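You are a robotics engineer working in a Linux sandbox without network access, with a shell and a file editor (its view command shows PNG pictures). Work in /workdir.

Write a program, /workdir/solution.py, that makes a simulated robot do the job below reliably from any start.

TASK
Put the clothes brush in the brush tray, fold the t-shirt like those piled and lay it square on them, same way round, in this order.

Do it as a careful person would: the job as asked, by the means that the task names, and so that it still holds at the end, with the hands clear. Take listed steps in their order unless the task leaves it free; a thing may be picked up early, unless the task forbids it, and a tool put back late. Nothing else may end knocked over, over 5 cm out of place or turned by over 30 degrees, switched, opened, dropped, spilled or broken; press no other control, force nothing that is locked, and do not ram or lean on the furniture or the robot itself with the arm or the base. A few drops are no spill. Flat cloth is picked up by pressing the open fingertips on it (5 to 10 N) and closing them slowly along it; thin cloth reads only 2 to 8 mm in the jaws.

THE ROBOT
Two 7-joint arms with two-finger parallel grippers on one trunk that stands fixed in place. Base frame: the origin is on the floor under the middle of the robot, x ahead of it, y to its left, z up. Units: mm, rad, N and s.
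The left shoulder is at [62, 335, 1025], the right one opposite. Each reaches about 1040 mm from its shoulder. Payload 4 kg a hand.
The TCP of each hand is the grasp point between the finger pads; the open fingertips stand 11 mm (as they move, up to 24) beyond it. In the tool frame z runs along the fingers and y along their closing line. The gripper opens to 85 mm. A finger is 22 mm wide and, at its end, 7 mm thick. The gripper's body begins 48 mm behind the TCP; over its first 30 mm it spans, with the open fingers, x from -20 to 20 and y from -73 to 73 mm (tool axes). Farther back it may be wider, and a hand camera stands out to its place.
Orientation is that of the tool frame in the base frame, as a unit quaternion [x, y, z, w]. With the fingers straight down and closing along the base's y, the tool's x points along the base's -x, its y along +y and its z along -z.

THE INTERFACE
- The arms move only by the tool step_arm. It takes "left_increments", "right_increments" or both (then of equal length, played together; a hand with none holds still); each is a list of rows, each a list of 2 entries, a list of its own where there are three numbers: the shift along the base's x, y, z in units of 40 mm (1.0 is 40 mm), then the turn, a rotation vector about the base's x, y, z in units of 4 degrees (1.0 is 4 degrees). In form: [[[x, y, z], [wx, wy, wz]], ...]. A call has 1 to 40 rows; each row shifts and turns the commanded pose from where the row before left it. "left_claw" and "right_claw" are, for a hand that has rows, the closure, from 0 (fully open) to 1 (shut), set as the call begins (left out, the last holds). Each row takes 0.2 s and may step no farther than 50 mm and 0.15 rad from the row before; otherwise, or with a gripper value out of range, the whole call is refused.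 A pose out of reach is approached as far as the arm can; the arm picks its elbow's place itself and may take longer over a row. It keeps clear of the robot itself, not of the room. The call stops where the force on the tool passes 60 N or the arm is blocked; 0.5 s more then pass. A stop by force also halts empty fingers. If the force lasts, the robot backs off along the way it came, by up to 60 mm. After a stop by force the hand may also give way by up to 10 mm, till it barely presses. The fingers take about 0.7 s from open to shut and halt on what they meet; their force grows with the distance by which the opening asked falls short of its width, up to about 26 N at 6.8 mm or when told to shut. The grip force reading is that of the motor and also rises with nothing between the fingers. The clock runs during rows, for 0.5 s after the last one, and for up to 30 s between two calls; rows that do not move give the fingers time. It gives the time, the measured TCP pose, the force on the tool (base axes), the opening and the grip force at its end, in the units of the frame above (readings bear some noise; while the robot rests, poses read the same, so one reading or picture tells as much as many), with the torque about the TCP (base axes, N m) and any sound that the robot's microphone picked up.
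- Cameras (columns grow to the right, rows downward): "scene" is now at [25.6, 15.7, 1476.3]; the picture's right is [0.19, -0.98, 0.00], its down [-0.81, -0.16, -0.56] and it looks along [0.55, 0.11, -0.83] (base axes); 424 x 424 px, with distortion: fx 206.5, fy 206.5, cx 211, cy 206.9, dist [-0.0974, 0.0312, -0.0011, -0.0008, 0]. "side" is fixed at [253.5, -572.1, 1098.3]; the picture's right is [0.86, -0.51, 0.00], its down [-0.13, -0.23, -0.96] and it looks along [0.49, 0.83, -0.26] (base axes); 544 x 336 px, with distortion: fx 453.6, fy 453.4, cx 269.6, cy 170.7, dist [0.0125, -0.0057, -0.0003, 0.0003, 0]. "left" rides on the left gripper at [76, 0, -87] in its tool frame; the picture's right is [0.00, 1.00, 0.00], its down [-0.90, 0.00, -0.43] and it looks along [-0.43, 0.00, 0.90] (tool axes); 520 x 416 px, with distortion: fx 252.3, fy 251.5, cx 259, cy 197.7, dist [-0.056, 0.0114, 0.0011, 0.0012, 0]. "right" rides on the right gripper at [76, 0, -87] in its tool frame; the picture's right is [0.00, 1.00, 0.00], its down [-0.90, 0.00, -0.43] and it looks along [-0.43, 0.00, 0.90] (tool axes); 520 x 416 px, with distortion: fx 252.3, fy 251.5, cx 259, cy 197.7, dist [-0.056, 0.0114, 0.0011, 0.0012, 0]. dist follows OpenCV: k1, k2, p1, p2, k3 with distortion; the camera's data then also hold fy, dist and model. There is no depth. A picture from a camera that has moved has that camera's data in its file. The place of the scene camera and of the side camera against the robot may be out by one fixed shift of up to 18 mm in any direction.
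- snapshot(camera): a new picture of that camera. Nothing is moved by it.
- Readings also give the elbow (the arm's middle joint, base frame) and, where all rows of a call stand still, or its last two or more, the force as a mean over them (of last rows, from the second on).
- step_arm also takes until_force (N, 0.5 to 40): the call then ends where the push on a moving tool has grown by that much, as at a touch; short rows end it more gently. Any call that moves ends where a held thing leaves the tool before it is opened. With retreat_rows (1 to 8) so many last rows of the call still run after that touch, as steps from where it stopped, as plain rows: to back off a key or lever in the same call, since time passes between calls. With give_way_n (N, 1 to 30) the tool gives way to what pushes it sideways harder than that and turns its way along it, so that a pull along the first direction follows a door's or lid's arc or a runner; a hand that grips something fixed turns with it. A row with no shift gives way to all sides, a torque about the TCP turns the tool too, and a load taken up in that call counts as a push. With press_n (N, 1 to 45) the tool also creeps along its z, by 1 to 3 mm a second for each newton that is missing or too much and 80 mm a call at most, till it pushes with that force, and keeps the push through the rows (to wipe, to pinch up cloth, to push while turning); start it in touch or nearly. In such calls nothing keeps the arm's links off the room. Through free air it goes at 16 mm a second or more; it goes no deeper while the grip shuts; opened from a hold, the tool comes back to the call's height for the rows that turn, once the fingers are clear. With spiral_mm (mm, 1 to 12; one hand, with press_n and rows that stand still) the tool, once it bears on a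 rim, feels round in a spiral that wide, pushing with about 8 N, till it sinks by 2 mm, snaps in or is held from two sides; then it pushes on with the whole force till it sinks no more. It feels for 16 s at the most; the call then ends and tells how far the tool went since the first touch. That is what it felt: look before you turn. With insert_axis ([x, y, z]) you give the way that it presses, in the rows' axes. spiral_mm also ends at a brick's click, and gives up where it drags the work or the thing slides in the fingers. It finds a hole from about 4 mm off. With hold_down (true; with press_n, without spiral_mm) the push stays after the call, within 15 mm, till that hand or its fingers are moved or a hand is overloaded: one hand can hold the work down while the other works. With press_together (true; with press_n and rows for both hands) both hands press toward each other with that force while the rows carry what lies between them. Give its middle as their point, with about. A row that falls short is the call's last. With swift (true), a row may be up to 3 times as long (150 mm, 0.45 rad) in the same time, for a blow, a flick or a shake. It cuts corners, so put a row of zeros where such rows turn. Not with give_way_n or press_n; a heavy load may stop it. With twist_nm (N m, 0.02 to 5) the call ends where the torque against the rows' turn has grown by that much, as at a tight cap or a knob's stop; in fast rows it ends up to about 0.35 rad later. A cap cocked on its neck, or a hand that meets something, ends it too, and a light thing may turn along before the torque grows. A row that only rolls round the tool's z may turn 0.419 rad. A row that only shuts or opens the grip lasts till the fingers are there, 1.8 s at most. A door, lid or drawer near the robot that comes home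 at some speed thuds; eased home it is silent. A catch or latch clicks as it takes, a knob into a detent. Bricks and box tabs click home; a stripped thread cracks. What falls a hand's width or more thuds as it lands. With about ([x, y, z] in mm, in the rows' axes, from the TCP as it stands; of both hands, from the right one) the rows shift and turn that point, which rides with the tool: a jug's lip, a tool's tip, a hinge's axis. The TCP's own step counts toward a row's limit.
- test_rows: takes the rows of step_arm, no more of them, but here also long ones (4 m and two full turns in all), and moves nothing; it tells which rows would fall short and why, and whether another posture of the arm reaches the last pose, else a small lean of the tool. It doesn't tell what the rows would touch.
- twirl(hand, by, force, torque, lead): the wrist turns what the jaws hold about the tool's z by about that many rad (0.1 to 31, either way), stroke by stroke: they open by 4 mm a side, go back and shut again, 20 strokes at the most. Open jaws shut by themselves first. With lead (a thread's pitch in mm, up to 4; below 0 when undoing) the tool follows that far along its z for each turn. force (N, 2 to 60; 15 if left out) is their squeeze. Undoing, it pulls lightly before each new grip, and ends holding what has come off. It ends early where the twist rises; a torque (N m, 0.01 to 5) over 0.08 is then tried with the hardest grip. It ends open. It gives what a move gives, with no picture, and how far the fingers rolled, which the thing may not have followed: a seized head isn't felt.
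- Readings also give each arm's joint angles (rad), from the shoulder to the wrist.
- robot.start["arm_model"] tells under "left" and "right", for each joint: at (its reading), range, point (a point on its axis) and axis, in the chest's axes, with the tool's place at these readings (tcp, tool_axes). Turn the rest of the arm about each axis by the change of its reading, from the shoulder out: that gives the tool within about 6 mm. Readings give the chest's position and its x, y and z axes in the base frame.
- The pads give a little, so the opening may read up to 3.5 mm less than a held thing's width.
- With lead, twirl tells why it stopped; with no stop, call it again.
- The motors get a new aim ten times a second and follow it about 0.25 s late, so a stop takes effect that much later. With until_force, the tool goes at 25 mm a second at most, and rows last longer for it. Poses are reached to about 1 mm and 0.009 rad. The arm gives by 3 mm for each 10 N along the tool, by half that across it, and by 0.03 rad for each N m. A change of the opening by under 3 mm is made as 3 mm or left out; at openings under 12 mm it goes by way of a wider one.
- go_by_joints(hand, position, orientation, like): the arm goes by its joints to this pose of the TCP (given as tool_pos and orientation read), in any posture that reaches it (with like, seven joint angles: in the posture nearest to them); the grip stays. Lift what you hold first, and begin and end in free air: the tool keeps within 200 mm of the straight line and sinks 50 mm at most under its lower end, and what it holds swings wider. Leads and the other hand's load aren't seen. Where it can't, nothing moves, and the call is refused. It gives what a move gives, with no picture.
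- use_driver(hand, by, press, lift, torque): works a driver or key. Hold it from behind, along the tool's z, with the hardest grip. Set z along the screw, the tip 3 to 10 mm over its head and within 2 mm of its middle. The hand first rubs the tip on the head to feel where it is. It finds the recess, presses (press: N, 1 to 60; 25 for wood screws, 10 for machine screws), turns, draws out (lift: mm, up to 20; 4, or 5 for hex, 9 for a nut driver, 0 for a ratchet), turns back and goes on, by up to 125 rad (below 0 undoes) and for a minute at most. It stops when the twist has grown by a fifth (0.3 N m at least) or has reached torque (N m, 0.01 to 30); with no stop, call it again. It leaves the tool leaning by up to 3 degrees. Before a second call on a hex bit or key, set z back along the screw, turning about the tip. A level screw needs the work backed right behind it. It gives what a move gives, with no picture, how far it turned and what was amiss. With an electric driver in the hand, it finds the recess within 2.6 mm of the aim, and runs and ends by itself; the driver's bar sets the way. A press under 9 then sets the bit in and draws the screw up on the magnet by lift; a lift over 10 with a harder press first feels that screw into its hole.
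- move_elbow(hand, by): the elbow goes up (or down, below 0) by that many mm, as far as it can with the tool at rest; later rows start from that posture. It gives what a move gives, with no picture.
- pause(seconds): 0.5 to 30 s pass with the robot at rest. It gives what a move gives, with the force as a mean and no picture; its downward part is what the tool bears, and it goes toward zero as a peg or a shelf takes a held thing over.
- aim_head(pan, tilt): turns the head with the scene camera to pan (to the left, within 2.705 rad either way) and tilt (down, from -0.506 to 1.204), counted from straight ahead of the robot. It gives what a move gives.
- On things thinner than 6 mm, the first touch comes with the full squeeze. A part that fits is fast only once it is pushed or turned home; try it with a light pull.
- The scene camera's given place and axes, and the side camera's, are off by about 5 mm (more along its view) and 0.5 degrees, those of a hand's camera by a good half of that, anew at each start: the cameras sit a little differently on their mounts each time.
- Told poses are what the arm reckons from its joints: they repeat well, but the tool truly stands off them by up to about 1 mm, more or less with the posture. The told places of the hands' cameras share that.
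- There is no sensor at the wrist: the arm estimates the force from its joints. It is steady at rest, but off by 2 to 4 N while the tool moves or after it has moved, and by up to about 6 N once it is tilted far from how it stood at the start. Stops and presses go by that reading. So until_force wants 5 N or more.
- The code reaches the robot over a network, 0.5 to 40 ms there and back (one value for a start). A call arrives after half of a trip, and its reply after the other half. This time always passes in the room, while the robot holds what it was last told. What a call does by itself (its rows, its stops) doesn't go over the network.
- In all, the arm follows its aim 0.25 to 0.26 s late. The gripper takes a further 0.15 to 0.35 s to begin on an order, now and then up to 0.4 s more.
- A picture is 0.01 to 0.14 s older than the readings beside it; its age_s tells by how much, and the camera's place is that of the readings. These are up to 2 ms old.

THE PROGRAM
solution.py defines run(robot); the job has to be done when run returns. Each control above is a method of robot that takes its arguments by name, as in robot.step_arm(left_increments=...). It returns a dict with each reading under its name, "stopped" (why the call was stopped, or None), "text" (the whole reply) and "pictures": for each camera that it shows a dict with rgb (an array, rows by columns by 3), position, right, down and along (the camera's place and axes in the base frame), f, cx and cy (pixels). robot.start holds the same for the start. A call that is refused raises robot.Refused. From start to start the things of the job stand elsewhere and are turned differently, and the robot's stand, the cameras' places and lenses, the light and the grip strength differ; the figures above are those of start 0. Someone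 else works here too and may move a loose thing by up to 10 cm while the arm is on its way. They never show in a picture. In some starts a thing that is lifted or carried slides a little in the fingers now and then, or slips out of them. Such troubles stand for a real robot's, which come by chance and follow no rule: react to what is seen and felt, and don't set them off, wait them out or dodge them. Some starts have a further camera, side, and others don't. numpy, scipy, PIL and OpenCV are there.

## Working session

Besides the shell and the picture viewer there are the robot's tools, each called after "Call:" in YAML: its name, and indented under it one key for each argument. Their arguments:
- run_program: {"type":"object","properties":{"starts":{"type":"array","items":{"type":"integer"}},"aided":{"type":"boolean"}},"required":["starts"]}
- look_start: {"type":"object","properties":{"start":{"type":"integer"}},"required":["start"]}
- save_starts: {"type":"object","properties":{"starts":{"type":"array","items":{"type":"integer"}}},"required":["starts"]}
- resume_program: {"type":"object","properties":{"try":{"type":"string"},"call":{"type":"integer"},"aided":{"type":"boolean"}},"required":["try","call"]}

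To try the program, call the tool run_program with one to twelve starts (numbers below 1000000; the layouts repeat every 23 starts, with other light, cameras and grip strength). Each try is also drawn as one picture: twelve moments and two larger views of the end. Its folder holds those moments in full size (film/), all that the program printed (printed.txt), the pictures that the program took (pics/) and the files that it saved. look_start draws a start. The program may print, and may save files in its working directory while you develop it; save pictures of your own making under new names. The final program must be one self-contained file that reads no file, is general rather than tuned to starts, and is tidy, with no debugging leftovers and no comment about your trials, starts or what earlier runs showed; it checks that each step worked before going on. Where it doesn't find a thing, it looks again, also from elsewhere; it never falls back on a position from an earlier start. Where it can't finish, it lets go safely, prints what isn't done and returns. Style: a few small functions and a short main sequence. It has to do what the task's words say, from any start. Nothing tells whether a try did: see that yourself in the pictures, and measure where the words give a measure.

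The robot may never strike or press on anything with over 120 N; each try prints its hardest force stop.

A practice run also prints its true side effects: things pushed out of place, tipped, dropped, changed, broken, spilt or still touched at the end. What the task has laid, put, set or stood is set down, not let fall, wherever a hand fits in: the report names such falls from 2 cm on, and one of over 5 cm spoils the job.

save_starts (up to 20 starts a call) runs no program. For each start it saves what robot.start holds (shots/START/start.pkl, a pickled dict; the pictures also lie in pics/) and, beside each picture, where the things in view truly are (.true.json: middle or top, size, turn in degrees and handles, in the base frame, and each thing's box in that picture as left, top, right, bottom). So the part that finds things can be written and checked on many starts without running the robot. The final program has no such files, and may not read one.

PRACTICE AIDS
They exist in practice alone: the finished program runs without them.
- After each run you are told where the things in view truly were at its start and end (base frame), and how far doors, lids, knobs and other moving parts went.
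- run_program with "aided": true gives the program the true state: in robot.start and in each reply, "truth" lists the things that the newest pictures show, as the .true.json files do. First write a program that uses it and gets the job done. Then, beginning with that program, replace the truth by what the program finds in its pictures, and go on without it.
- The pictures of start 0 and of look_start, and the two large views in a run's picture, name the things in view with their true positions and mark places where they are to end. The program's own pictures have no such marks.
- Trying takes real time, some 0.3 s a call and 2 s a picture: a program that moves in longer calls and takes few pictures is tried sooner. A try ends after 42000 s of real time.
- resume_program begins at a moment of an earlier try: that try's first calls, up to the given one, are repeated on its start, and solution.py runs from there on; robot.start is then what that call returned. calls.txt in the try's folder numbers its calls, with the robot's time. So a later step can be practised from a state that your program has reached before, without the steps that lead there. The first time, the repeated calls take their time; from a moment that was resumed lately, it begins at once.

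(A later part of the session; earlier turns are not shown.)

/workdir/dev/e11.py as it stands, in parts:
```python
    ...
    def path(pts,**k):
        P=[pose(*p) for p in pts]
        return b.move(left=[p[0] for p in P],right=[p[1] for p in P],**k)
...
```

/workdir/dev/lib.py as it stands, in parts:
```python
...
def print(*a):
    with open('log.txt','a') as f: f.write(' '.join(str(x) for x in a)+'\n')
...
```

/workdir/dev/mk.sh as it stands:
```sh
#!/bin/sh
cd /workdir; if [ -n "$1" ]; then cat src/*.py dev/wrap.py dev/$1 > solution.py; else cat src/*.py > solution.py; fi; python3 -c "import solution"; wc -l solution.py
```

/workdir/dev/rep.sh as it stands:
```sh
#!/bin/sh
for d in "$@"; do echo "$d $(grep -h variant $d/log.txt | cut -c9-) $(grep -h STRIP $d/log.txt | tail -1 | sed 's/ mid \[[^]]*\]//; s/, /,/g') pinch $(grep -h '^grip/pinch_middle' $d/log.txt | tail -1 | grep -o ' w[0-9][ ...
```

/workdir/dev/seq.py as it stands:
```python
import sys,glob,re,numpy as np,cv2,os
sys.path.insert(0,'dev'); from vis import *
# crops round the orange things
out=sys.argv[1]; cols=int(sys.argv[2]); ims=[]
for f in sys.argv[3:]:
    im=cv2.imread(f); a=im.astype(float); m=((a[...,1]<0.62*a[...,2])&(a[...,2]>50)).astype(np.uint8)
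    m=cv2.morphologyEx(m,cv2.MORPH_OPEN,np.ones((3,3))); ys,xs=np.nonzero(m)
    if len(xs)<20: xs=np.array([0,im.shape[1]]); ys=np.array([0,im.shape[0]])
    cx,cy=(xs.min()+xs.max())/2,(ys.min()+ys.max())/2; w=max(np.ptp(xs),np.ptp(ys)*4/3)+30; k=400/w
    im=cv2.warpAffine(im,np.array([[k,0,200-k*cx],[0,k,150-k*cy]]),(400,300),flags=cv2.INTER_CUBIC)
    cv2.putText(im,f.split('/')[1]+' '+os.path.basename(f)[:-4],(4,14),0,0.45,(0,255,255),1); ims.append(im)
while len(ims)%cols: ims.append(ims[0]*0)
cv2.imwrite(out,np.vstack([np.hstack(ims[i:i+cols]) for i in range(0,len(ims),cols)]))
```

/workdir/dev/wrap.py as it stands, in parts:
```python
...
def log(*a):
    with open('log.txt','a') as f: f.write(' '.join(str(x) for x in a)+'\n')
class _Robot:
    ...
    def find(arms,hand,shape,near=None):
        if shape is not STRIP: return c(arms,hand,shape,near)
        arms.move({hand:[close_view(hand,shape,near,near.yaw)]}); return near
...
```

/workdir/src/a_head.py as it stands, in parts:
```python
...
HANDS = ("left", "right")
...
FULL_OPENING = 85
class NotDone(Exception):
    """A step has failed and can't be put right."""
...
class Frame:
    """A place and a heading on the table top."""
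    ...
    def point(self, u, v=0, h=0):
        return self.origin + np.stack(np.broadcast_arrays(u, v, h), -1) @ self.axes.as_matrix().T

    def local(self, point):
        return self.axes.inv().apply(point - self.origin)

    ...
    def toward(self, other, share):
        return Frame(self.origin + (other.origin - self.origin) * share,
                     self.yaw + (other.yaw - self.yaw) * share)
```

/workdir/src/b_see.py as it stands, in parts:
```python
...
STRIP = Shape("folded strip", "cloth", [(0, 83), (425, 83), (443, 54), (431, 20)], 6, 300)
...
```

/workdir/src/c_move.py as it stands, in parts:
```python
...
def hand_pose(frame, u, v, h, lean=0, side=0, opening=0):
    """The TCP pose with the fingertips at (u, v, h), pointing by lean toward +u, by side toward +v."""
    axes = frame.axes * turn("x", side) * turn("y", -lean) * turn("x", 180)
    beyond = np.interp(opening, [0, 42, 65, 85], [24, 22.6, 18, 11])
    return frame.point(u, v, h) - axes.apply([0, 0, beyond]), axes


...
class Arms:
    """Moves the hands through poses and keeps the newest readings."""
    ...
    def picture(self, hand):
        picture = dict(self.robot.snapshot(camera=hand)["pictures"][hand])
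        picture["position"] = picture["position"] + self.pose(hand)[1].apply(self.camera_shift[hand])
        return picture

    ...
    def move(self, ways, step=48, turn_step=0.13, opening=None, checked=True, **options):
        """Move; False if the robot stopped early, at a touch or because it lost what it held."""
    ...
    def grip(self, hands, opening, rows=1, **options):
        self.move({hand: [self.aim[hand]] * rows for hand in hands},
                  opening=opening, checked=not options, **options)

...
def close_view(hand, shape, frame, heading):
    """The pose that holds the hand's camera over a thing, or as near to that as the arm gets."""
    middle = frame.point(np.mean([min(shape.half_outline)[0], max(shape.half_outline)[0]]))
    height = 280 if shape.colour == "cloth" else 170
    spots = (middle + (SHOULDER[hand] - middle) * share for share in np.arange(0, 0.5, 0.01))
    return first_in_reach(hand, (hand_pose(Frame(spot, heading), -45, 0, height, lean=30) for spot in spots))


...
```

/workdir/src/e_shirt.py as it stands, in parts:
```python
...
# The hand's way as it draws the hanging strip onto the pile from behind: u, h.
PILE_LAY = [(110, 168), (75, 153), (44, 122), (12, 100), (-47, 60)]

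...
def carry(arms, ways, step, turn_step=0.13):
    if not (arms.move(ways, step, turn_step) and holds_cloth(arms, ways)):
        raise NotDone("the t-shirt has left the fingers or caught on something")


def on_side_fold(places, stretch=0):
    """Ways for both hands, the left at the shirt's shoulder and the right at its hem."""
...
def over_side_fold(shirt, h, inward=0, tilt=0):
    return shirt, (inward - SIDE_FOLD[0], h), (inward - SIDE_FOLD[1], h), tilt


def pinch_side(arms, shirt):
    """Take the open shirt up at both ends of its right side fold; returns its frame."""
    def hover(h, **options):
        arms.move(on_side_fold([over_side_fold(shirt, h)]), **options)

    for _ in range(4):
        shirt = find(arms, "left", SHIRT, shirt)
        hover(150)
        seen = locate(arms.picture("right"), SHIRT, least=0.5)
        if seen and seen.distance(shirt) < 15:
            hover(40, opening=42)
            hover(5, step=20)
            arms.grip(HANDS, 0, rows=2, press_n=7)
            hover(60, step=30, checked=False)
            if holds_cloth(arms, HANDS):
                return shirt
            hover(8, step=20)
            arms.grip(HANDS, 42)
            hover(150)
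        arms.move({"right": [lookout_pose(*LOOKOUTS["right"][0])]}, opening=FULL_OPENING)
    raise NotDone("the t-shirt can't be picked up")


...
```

```bash
cd /workdir; R=$(ls runs | tail -1 | cut -c1-3); D=$(for n in 0 19 5 22 18 15 23 65 28 45 34 37; do echo runs/${R}_start$n; done); dev/rep.sh $D | sed 's/see pile \([0-9.]*\).*/\1/'; python3 dev/fin4.py pics/f.png 6 1 $D
```

```text
runs/034_start0 0 pat   STRIP w [167,168,172,176,173,174,174] u -1 479 logo -2.3 flaps [[3,11,2],[7,-13,1],[342,17,5],[336,-64,1],[428,-3,2]] 766.0 pinch  w8.0 
         truth own_corners,[[100,9,57],[100,7,62],[27,20,57],[26,-62,50]] neck,[108,1,73] centre,[0,-1,55] 817.0 0.26   0.7
runs/034_start19 19 pat   STRIP w [171,170,174,178,178,177,172] u 3 479 logo -2.2 flaps [[8,9,2],[3,-23,1],[335,48,7],[332,-29,1],[429,1,2]] 765.0 pinch  Not done: the left hand can't reach its work
         truth own_corners,[[-404,-455,2],[-388,-484,1],[-169,-225,7],[-124,-288,1]] neck,[-66,-205,2] centre,[-220,-326,7] 765.0 0.52   0.94
runs/034_start5 5 pat   STRIP w [167,165,168,172,171,172,176] u 1 439 logo -1.7 flaps [[8,2,2],[6,-19,2],[338,25,5],[344,-63,1],[428,-4,2]] 764.0 pinch  Not done: the left hand can't reach its work
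         truth own_corners,[[-175,-562,2],[-158,-574,2],[-25,-267,5],[53,-307,1]] neck,[46,-205,2] centre,[-57,-372,7] 764.0 0.51   0.94
runs/034_start22 22 pat   STRIP w [163,164,169,172,172,174,172] u 2 437 logo -0.3 flaps [[11,-4,2],[0,-17,1],[339,20,5],[330,-55,1],[427,-6,2]] 767.0 pinch  w8.4 
         truth own_corners,[[83,10,63],[107,-2,57],[15,29,64],[35,-50,50]] neck,[100,-4,64] centre,[-5,4,56] 822.0 0.24   0.85
runs/034_start18 18 pat   STRIP w [174,174,174,174,177,175,176] u 4 439 logo -4.4 flaps [[7,17,2],[5,-22,2],[342,60,7],[334,-55,1],[429,3,2]] 762.0 pinch  w7.6 
         truth own_corners,[[89,42,59],[110,-19,57],[32,59,62],[15,-58,51]] neck,[105,-14,56] centre,[-3,1,56] 819.0 0.25   0.85
runs/034_start15 15 pat   STRIP w [174,175,176,179,176,179,180] u 0 441 logo -0.6 flaps [[9,11,2],[2,-21,2],[341,21,5],[342,-65,1],[427,-5,7]] 764.0 pinch  w8.1 
         truth own_corners,[[99,23,59],[128,-44,49],[16,33,62],[35,-52,50]] neck,[104,5,67] centre,[0,3,55] 819.0 0.26   0.7
runs/034_start23 23 -   STRIP w [164,166,169,174,173,172,174] u 0 479 logo -4.4 flaps [[8,8,2],[7,-13,1],[349,25,5],[328,-48,1],[431,-4,2]] 767.0 pinch  w7.8 
         truth own_corners,[[108,2,57],[98,-14,56],[28,30,61],[38,-45,52]] neck,[111,6,61] centre,[2,0,55] 821.0 0.26   0.77
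runs/034_start65 65 -   STRIP w [182,170,162,165,162,156,140] u -2 479 logo 1.0 flaps [[3,54,2],[6,-18,2],[340,14,5],[304,-35,1],[428,16,10]] 771.0 pinch  w9.2 
         truth own_corners,[[107,44,53],[96,-14,55],[19,20,63],[3,-49,51]] neck,[101,26,71] centre,[-4,0,56] 827.0 0.24   0.79
runs/034_start28 28 -   STRIP w [170,169,174,174,173,172,178] u -1 442 logo -5.9 flaps [[7,14,2],[2,-21,2],[343,22,5],[342,-60,1],[430,-4,2]] 764.0 pinch  w6.9 
         truth own_corners,[[108,20,59],[106,-1,64],[24,24,63],[30,-61,47]] neck,[108,-18,64] centre,[1,0,56] 819.0 0.24   0.76
runs/034_start45 45 -   STRIP w [162,166,172,177,174,173,174] u 1 444 logo -2.1 flaps [[9,3,2],[5,-17,2],[341,15,4],[333,-60,1],[431,-5,2]] 766.0 pinch  w7.6 
         truth own_corners,[[83,22,58],[92,0,53],[22,26,55],[33,-53,51]] neck,[109,-7,59] centre,[-5,2,54] 816.0 0.25   0.77
runs/034_start34 34 -   STRIP w [169,173,174,176,175,176,175] u 0 479 logo -3.1 flaps [[5,9,2],[5,-22,1],[344,53,13],[341,-59,1],[429,0,2]] 766.0 pinch  w8.4 
         truth own_corners,[[87,37,62],[96,12,53],[37,58,61],[34,-51,53]] neck,[111,4,44] centre,[3,3,57] 822.0 0.25   0.76
runs/034_start37 37 -   STRIP w [164,166,173,177,175,177,176] u -3 479 logo 0.9 flaps [[15,-5,2],[2,-18,1],[339,58,8],[339,-61,1],[431,-6,2]] 764.0 pinch  w7.7 
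         truth own_corners,[[88,-8,60],[101,-12,56],[23,59,57],[30,-52,51]] neck,[108,-6,56] centre,[-5,2,55] 816.0 0.26   0.74
```

View /workdir/pics/f.png

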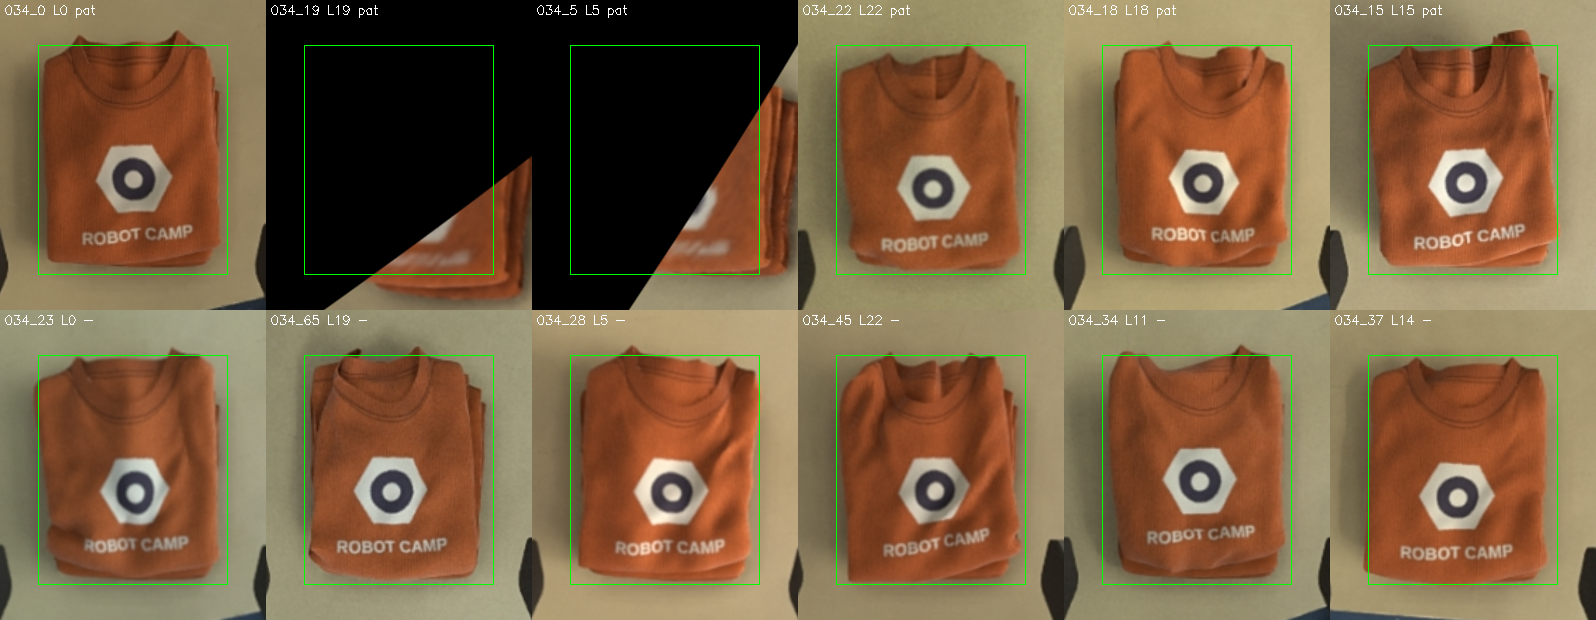

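```bash
cd /workdir; grep -E '^(fold_sides|hover|grip/pinch_side)' runs/034_start65/log.txt | sed 's/, /,/g' | cut -c1-220; sed -n 48,58p runs/034_start65/calls.txt; grep 'see t-shirt' runs/034_start65/log.txt
cat > dev/x3.py <<'E'
def tr(tag,F):
    t=_G['cloth']; log('  T',tag,F.local(np.array(t['own_corners']+[t['neck'],t['centre']])).round().astype(int).tolist())
def run(robot):
    r=_Robot(robot); arms=Arms(r); shirt=Frame((515,116.5),8)
    for h in HANDS: arms.picture(h)
    arms.robot.snapshot(camera='side'); tr('pinch',shirt)
    middle = Frame(shirt.point(165), shirt.yaw + 62)
    strip = Frame(middle.point(-224), middle.yaw)
    for ks in ((1,2,3),(4,5),(6,),(7,8)):
        carry(arms, on_side_fold(over_side_fold(shirt.toward(strip, k), 60 + 300 * k, 40 * k, -24 * k) for k in np.array(ks) / 8), step=48); arms.robot.snapshot(camera='side'); arms.picture('left'); tr(ks,strip)
    carry(arms,on_side_fold([over_side_fold(strip,360,40,-24)]*3,3.5),48)
    arms.robot.snapshot(camera='side'); tr('snap',strip)
E
dev/mk.sh x3.py
```

```text
hover/pinch_side t=75.0 wall=90  | l [910.0,85.3,911.3] F[-2.1,-0.1,0.0] w85.3 g0.1 q[0.6,1.2,0.6,0.6,-0.2,0.7,-0.5] | r [539.7,33.5,911.6] F[1.8,0.2,-2.4] w85.3 g0.0 q[1.2,0.6,0.6,1.8,0.1,0.3,-0.7]
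hover/pinch_side t=78.5 wall=95  | l [910.4,85.1,800.3] F[-3.3,-0.5,-0.9] w42.1 g0.1 q[0.6,1.3,0.6,0.7,-0.2,0.5,-0.6] | r [541.0,34.5,802.0] F[2.1,0.1,-2.1] w42.4 g0.2 q[1.2,0.8,0.6,1.8,0.0,0.1,-0.8]
hover/pinch_side t=79.3 wall=102  | l [910.3,85.4,766.4] F[-3.1,0.1,-0.2] w42.1 g0.0 q[0.6,1.4,0.6,0.7,-0.2,0.5,-0.6] | r [540.8,34.4,767.5] F[1.1,0.7,-1.3] w42.4 g0.1 q[1.2,0.9,0.5,1.8,-0.0,0.0,-0.8]
grip/pinch_side t=85.1 wall=241  | l [916.3,84.8,766.0] F[-4.6,-0.4,4.8] w2.7 g24.9 q[0.6,1.4,0.6,0.7,-0.2,0.5,-0.6] | r [546.3,36.4,768.3] F[-0.9,-1.2,8.8] w5.7 g2.4 q[1.2,0.9,0.6,1.8,-0.0,0.0,-0.8]
hover/pinch_side t=86.5 wall=275  | l [909.7,86.9,814.2] F[-4.9,-0.4,-0.4] w2.7 g25.1 q[0.6,1.3,0.6,0.7,-0.2,0.6,-0.6] | r [537.3,32.8,815.1] F[2.2,-0.2,-1.8] w3.2 g24.3 q[1.2,0.8,0.6,1.8,0.0,0.1,-0.8]
fold_sides t=90.3 wall=363  | l [772.6,279.3,1118.9] F[-1.4,-0.2,-1.1] w2.7 g25.3 q[0.8,0.9,1.1,0.9,-0.1,1.1,-1.5] | r [642.7,-72.0,1120.7] F[2.3,0.1,-1.0] w3.2 g24.6 q[-0.1,0.4,-0.6,1.4,0.0,0.7,1.0]
fold_sides t=95.5 wall=468  | l [787.1,278.0,772.6] F[-3.6,-1.7,1.3] w2.7 g24.8 q[0.6,1.4,0.9,0.6,-0.2,1.2,-1.6] | r [655.5,-80.3,774.5] F[1.4,0.0,1.0] w2.7 g23.6 q[-0.2,1.1,-0.6,1.5,-0.0,0.4,1.2]
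fold_sides t=98.4 wall=503  | l [823.1,265.3,879.0] F[-2.9,-0.3,-1.6] w24.8 g0.1 q[0.7,1.2,1.0,0.9,-0.2,0.9,-1.7] | r [689.3,-94.0,880.7] F[0.6,-0.6,-1.5] w24.8 g0.1 q[-0.1,0.8,-0.5,1.6,0.0,0.2,1.2]
fold_sides t=100.6 wall=506  | l [635.1,93.0,1041.4] F[-2.3,-1.1,0.0] w85.3 g0.0 q[0.8,1.0,0.9,0.6,-0.2,1.8,-1.5] | r [549.3,-189.8,1039.0] F[1.0,-1.4,-0.5] w84.8 g0.0 q[-1.1,1.1,-1.5,2.0,-0.1,0.3,1.3]
48 75.1 s snapshot
49 78.5 s step_arm
50 79.3 s step_arm
51 85.1 s step_arm
52 86.5 s step_arm
53 90.3 s step_arm
54 95.5 s step_arm
55 96.8 s step_arm
56 98.4 s step_arm
57 100.6 s step_arm
58 103.8 s step_arm
  see t-shirt 0.97 [519. 119.] 8.0 err [4.3 1.9] -0.3
  see t-shirt 0.9 [516. 118.] 8.0 err [1.2 1.3] -0.3
  see t-shirt 0.69 [517. 115.] 8.5 err [ 1.8 -1.8] 0.2
601 solution.py
```

Call:
resume_program:
  try: "034_start65"
  call: 52
  aided: true

```text
start 65: the program ran to its end; ended at 94 s after 17 calls; force stops 0; side effects: camp tee is still touched; picture: runs/035_start65/film.png
truly, at the start (base frame, mm): clothes brush middle [664.0, -68.0, 754.0], turned 7.0 degrees; brush tray top [720.0, -276.0, 744.0], turned -30.0 degrees; orange camp t-shirt middle [744.0, 150.0, 742.0], its own corners (two of the hem, then the upper outer ends) [[491.0, 281.0, 742.0], [539.0, -48.0, 742.0], [894.0, -84.0, 743.0], [822.0, 416.0, 743.0]], the middle of its top edge [945.0, 179.0, 742.0], 100% lying open; brush tray middle [720.0, -276.0, 754.0], turned -30.0 degrees
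truly, at the end (base frame, mm): clothes brush middle [720.0, -276.0, 758.0], turned -31.0 degrees; brush tray top [720.0, -276.0, 744.0], turned -30.0 degrees; orange camp t-shirt middle [726.0, 126.0, 993.0], its own corners (two of the hem, then the upper outer ends) [[610.0, -78.0, 871.0], [661.0, -93.0, 1045.0], [786.0, 229.0, 959.0], [732.0, 229.0, 781.0]], the middle of its top edge [800.0, 309.0, 1016.0], 16% lying open; brush tray middle [720.0, -276.0, 754.0], turned -30.0 degrees; folded camp t-shirt middle [682.0, 546.0, 771.0], turned -58.0 degrees
```

```bash
cd /workdir; d=runs/$(ls runs | tail -1); grep '  T' $d/log.txt; python3 dev/seq.py pics/s.png 4 $d/pics/*_side.png $d/pics/*_left.png $d/pics/*_right.png
```

```text
  T pinch [[-5, 130, 2], [-1, -114, 2], [344, -204, 1], [341, 219, 2], [431, -32, 2], [228, -12, 14]]
  T (1, 2, 3) [[116, 128, 2], [39, 27, 115], [305, -197, 28], [439, -27, 2], [385, -226, 89], [244, -85, 80]]
  T (4, 5) [[26, 6, 16], [25, -12, 193], [341, -159, 102], [387, -39, 1], [418, -174, 163], [241, -87, 141]]
  T (6,) [[19, -8, 54], [18, -31, 231], [351, -130, 141], [364, -50, 1], [428, -139, 202], [242, -79, 177]]
  T (7, 8) [[-5, -17, 130], [0, -61, 306], [348, -67, 216], [325, -7, 42], [424, -52, 276], [228, -47, 251]]
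  T snap [[-4, -10, 131], [0, -63, 305], [345, -70, 219], [326, -20, 41], [425, -56, 276], [228, -49, 253]]
```

View /workdir/pics/s.png

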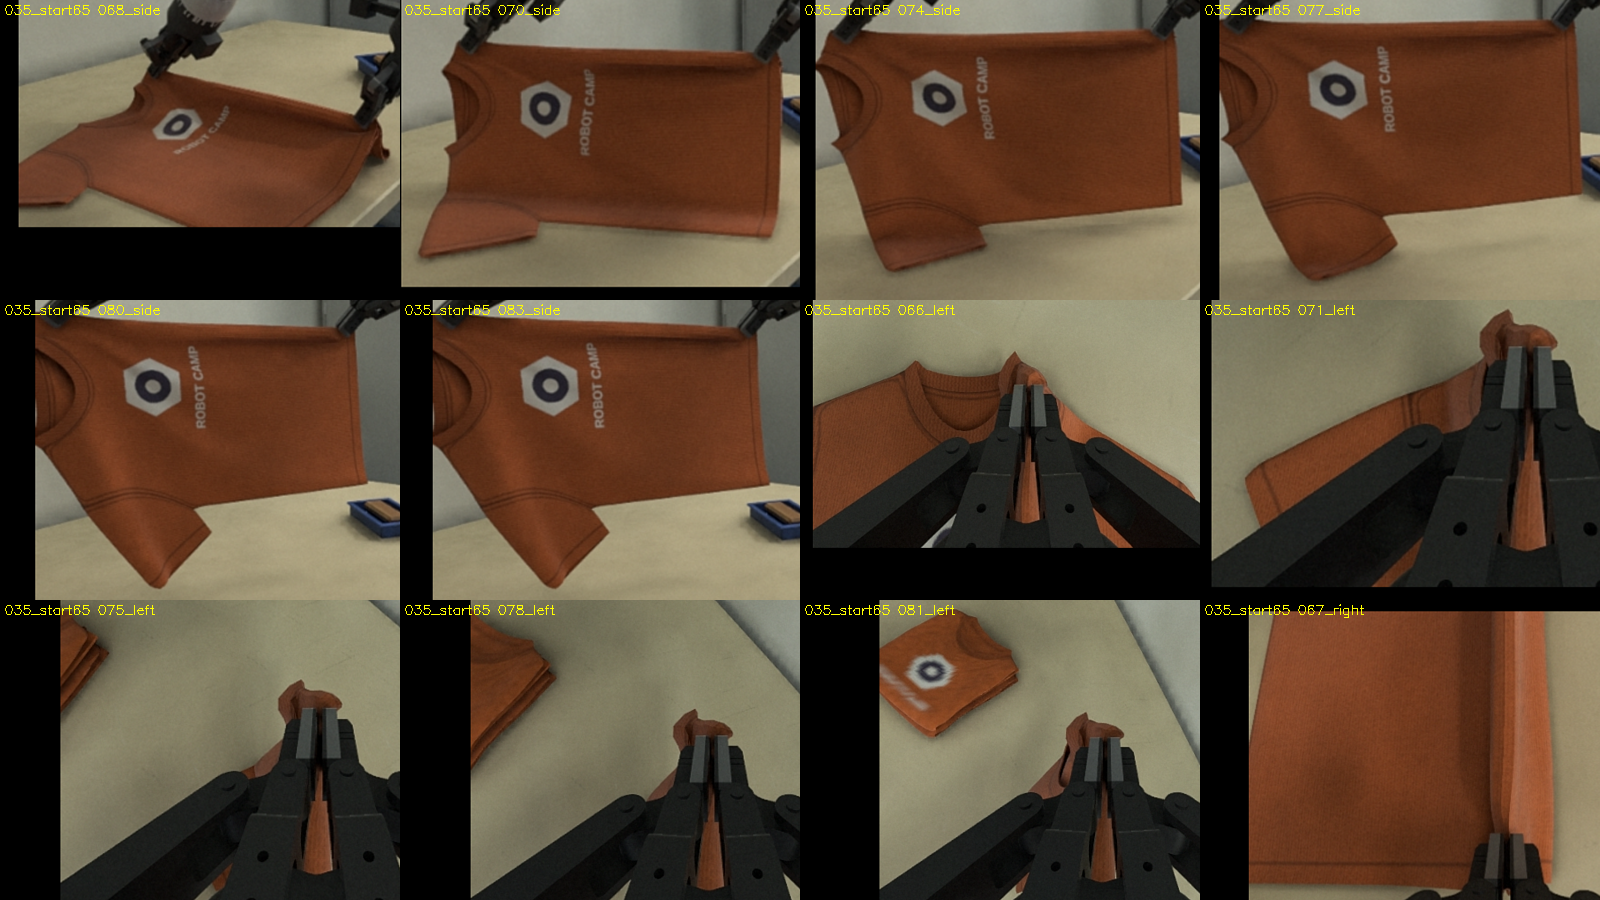

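```bash
cd /workdir; cat > dev/span.py <<'E'
import sys,re,numpy as np; sys.path.insert(0,'dev')
R=[]
for d in sys.argv[1:]:
    L=open(d+'/log.txt').read().split('\n')
    i=[k for k,l in enumerate(L) if l.startswith('grip/pinch_side')]; i0,i=i[0],i[-1]
    def g(l): return [(np.array(eval(a)),np.array(eval(b)),float(w),float(f)) for a,b,w,f in re.findall(r'\| . (\[[^]]*\]) F(\[[^]]*\]) w([\d.]+) g([\d.]+)',l)]
    tt=lambda l:float(re.search(r't=([\d.]+)',l).group(1))
    a,b,c=g(L[i0-1]),g(L[i]),g(L[i+1])
    st=[l for l in L if 'STRIP' in l][0]; fl=eval(re.search(r'flaps (\[\[.*\]\])',st).group(1))
    R.append((fl[3][0],f"{d[5:]:12s} slL {fl[3][0]} neck {fl[4][1]:3d} | dF {(b[0][1]-a[0][1]).round(1).tolist()} dt {tt(L[i])-tt(L[i0-1]):.1f} z {b[0][0][2]} dxy {(b[0][0]-a[0][0])[:2].round().tolist()} w {b[0][2]} {c[0][2]} g {c[0][3]}".replace(', ',',')))
for r in sorted(R): print(r[1])
E
python3 dev/span.py runs/03[234]_* runs/027_*
```

```text
027_start11  slL 295 neck  18 | dF [-4.6,0.4,7.7] dt 5.7 z 766.4 dxy [11.0,-1.0] w 4.7 4.7 g 4.3
027_start14  slL 297 neck  28 | dF [-3.0,0.2,7.9] dt 5.8 z 766.9 dxy [10.0,-2.0] w 4.4 4.4 g 8.2
034_start65  slL 304 neck  16 | dF [-1.5,-0.5,5.0] dt 5.8 z 766.0 dxy [6.0,-1.0] w 2.7 2.7 g 25.1
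032_start34  slL 307 neck  14 | dF [-0.8,-2.2,4.4] dt 3.5 z 765.8 dxy [9.0,-2.0] w 3.6 3.6 g 26.6
032_start37  slL 307 neck  12 | dF [-2.7,-0.5,7.3] dt 5.7 z 766.8 dxy [7.0,-2.0] w 2.9 2.9 g 32.0
033_start19  slL 316 neck  20 | dF [-0.6,-1.5,6.2] dt 5.7 z 766.0 dxy [8.0,-1.0] w 4.8 4.4 g 3.4
032_start14  slL 325 neck  -4 | dF [-2.7,0.3,7.9] dt 5.8 z 766.9 dxy [10.0,-1.0] w 4.0 4.0 g 42.7
032_start60  slL 325 neck   4 | dF [-2.3,-0.6,6.1] dt 5.8 z 766.5 dxy [7.0,-2.0] w 4.8 4.8 g 6.7
033_start34  slL 326 neck   0 | dF [-2.0,-0.1,8.2] dt 5.7 z 765.8 dxy [11.0,-1.0] w 4.4 4.4 g 3.6
033_start42  slL 326 neck   0 | dF [-2.2,1.4,6.4] dt 5.7 z 767.2 dxy [7.0,0.0] w 4.4 4.4 g 4.1
033_start14  slL 327 neck  -4 | dF [-3.4,0.3,8.7] dt 5.7 z 766.6 dxy [13.0,-3.0] w 4.0 4.0 g 8.1
033_start8   slL 327 neck   2 | dF [-4.3,-0.3,5.1] dt 5.7 z 767.8 dxy [8.0,-1.0] w 3.5 3.5 g 8.1
034_start23  slL 328 neck  -4 | dF [-0.9,0.2,6.0] dt 5.8 z 766.7 dxy [5.0,2.0] w 3.1 3.1 g 43.5
027_start19  slL 330 neck  11 | dF [-2.1,0.2,6.4] dt 5.7 z 766.2 dxy [8.0,-0.0] w 4.8 2.8 g 22.3
032_start42  slL 330 neck   1 | dF [-1.2,1.5,5.0] dt 5.8 z 767.2 dxy [6.0,-0.0] w 3.9 3.9 g 6.6
033_start54  slL 330 neck  -4 | dF [-4.2,0.0,8.4] dt 5.7 z 765.2 dxy [14.0,1.0] w 4.3 4.3 g 4.8
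033_start65  slL 331 neck  -1 | dF [-1.8,-1.3,5.4] dt 5.7 z 766.1 dxy [6.0,-1.0] w 4.3 4.3 g 24.8
027_start18  slL 332 neck  -4 | dF [-0.5,-0.9,5.9] dt 5.7 z 766.6 dxy [6.0,-2.0] w 4.6 4.6 g 10.1
027_start21  slL 332 neck -10 | dF [-2.1,-0.9,6.1] dt 5.7 z 768.1 dxy [6.0,-1.0] w 4.0 4.0 g 41.4
032_start65  slL 332 neck   2 | dF [-1.5,-1.4,4.1] dt 5.7 z 766.0 dxy [5.0,-1.0] w 4.9 4.9 g 24.8
034_start19  slL 332 neck   1 | dF [-1.4,-1.2,6.7] dt 5.7 z 766.0 dxy [8.0,-1.0] w 4.0 3.6 g 6.9
034_start22  slL 332 neck  -8 | dF [-3.0,-1.6,6.5] dt 5.7 z 766.7 dxy [7.0,0.0] w 3.6 3.1 g 25.0
027_start22  slL 333 neck  -3 | dF [-2.2,-1.6,5.3] dt 5.7 z 766.4 dxy [6.0,-1.0] w 4.4 4.4 g 25.1
034_start45  slL 333 neck  -5 | dF [-2.6,-0.9,7.5] dt 5.7 z 766.9 dxy [7.0,-0.0] w 4.1 4.1 g 6.8
032_start57  slL 334 neck  -6 | dF [-4.6,0.0,9.0] dt 5.7 z 766.8 dxy [10.0,-2.0] w 3.8 3.8 g 40.7
034_start18  slL 334 neck   1 | dF [-1.2,-0.6,5.0] dt 3.1 z 766.5 dxy [6.0,-1.0] w 4.6 4.6 g 29.5
033_start37  slL 335 neck  -4 | dF [-4.4,0.9,8.2] dt 2.9 z 766.7 dxy [10.0,-2.0] w 3.5 3.5 g 31.7
027_start3   slL 336 neck   1 | dF [-1.9,-0.1,4.2] dt 5.8 z 766.5 dxy [7.0,-0.0] w 4.0 3.6 g 6.2
033_start57  slL 336 neck  -7 | dF [-3.7,0.4,8.0] dt 5.7 z 766.8 dxy [9.0,-2.0] w 4.5 4.5 g 5.6
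034_start0   slL 336 neck  -3 | dF [-3.2,-1.9,6.8] dt 5.7 z 766.6 dxy [7.0,-0.0] w 4.0 4.0 g 7.3
033_start60  slL 337 neck  -6 | dF [-4.9,1.2,5.6] dt 2.7 z 766.2 dxy [8.0,-2.0] w 3.3 3.3 g 34.9
027_start13  slL 339 neck  -1 | dF [-2.0,0.9,5.7] dt 5.8 z 767.2 dxy [4.0,0.0] w 3.7 3.7 g 9.6
027_start6   slL 339 neck  -5 | dF [-2.0,-0.1,5.6] dt 5.7 z 766.8 dxy [5.0,0.0] w 4.8 4.5 g 2.9
033_start11  slL 339 neck  -6 | dF [-1.3,0.5,9.1] dt 5.8 z 766.3 dxy [10.0,0.0] w 3.9 3.9 g 8.1
033_start31  slL 339 neck  -9 | dF [-3.1,0.8,6.0] dt 5.7 z 765.5 dxy [7.0,-1.0] w 3.1 3.1 g 43.2
034_start37  slL 339 neck  -6 | dF [-2.1,2.0,7.8] dt 5.8 z 766.8 dxy [11.0,-2.0] w 4.4 4.4 g 4.0
034_start34  slL 341 neck   0 | dF [-2.1,0.4,7.8] dt 5.7 z 765.3 dxy [9.0,-1.0] w 6.0 5.6 g 4.7
027_start8   slL 342 neck   1 | dF [-2.5,-1.0,5.9] dt 5.7 z 767.8 dxy [8.0,-1.0] w 4.1 4.1 g 6.6
032_start0   slL 342 neck  -6 | dF [-3.9,0.2,6.0] dt 5.7 z 767.1 dxy [7.0,1.0] w 4.4 4.4 g 3.7
032_start11  slL 342 neck  -6 | dF [-4.8,0.0,8.2] dt 5.7 z 765.7 dxy [11.0,1.0] w 4.7 4.3 g 3.4
034_start28  slL 342 neck  -4 | dF [-2.4,-0.5,6.1] dt 5.7 z 766.6 dxy [7.0,-2.0] w 3.3 3.3 g 42.7
027_start0   slL 343 neck   0 | dF [-3.6,-1.0,7.3] dt 5.7 z 767.1 dxy [8.0,1.0] w 4.0 4.0 g 6.1
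027_start10  slL 343 neck  -6 | dF [-4.4,-0.1,6.3] dt 5.7 z 766.7 dxy [7.0,-0.0] w 5.1 3.6 g 25.1
034_start15  slL 343 neck  -5 | dF [-2.7,1.0,6.2] dt 5.7 z 766.7 dxy [7.0,-2.0] w 3.5 3.5 g 26.7
032_start19  slL 344 neck  -7 | dF [-2.1,-0.3,7.0] dt 5.7 z 765.4 dxy [7.0,-0.0] w 4.4 4.4 g 5.6
034_start5   slL 344 neck  -4 | dF [-4.5,-2.8,9.8] dt 5.8 z 766.5 dxy [12.0,-2.0] w 4.3 4.3 g 3.3
```

```bash
cd /workdir; python3 - <<'E'
import cv2,glob,numpy as np
ims=[]
for d in ['032_start37','033_start37','033_start19','032_start19','032_start34','033_start34']:
    im=cv2.imread(sorted(glob.glob(f'runs/{d}/pics/*_side.png'))[-1]); a=im.astype(float); m=((a[...,1]<0.62*a[...,2])&(a[...,2]>50)).astype(np.uint8)
    m=cv2.morphologyEx(m,cv2.MORPH_OPEN,np.ones((5,5))); ys,xs=np.nonzero(m)
    cx,cy=np.median(xs)+(45 if '34' in d else 0),(ys.min()+ys.max())/2-15; k=640/(np.ptp(ys)+50)
    im=cv2.warpAffine(im,np.array([[k,0,133-k*cx],[0,k,320-k*cy]]),(266,640),flags=cv2.INTER_CUBIC); im=(255*(im/255)**0.7).astype(np.uint8)
    cv2.putText(im,d,(4,14),0,0.45,(0,255,255),1); ims.append(im)
cv2.imwrite('pics/s.png',np.hstack(ims))
E
```

```text
(no output)
```

View /workdir/pics/s.png

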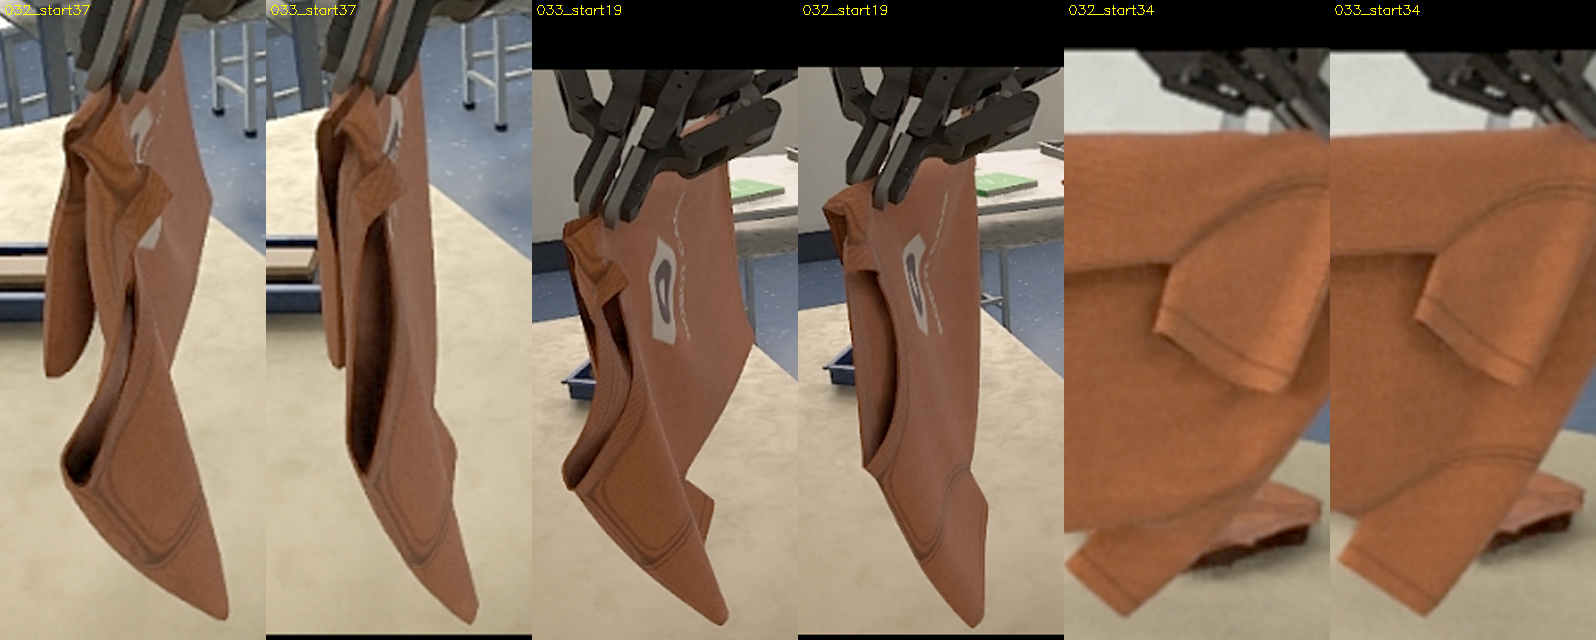

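```bash
cd /workdir; sed -i 's/hover(40, opening=42)/hover(40, opening=BITE)/; s/arms.grip(HANDS, 42)/arms.grip(HANDS, BITE)/; s/^HALF_FOLD = 212 .*/HALF_FOLD = 215         # from the hem to the cross fold\nBITE = 42               # how much cloth the fingers gather for a side fold/' src/e_shirt.py; sed -i 's/(12, 100), (-47, 60)/(8, 100), (-54, 60)/' src/e_shirt.py; cat > dev/x2.py <<'E'
def tr(tag,F):
    t=_G['cloth']; log('  T',tag,F.local(np.array(t['own_corners']+[t['neck'],t['centre']])).round().astype(int).tolist())
def fold_sides(arms, shirt):
    shirt = pinch_side(arms, shirt); tr('pinch',shirt)
    middle = Frame(shirt.point(165), shirt.yaw + 62)
    strip = Frame(middle.point(-224), middle.yaw); log('stripframe',strip.origin,strip.yaw)
    carry(arms, on_side_fold(over_side_fold(shirt.toward(strip, k), 60 + 300 * k, 40 * k, -24 * k)
                             for k in np.arange(1, 9) / 8), step=48); tr('top',strip)
    with suppress(Exception): arms.robot.snapshot(camera='side')
    carry(arms, on_side_fold([over_side_fold(strip, 360, 40, -24)] * 4
                             + [(strip, *place) for place in SIDE_LAY], stretch=3.5), step=28); tr('laid',strip)
    arms.grip(HANDS, 25)
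    arms.move(on_side_fold([over_side_fold(strip, 20, 4, -5), over_side_fold(strip, 120, -11, -20)],3.5), step=30)
    arms.move({"left": [close_view("left", STRIP, strip, strip.yaw)],
               "right": [hand_pose(Frame((560, -170), 62), 0, 0, 290, lean=70)]},
              opening=FULL_OPENING, checked=False)
    find(arms,'left',STRIP,strip)
    raise NotDone('stop')
def variant(n):
    global BITE,SIDE_LAY
    BITE=54; log('variant',n,BITE)
    SIDE_LAY = [((-45, 332), (-45, 329), -22), ((74, 209), (87, 193), 0), ((65, 127), (74, 125), 10),
            ((21, 57), (20, 56), 0), ((-49, 12), (-48, 12), 0)]
E
dev/mk.sh x2.py
```

```text
613 solution.py
```

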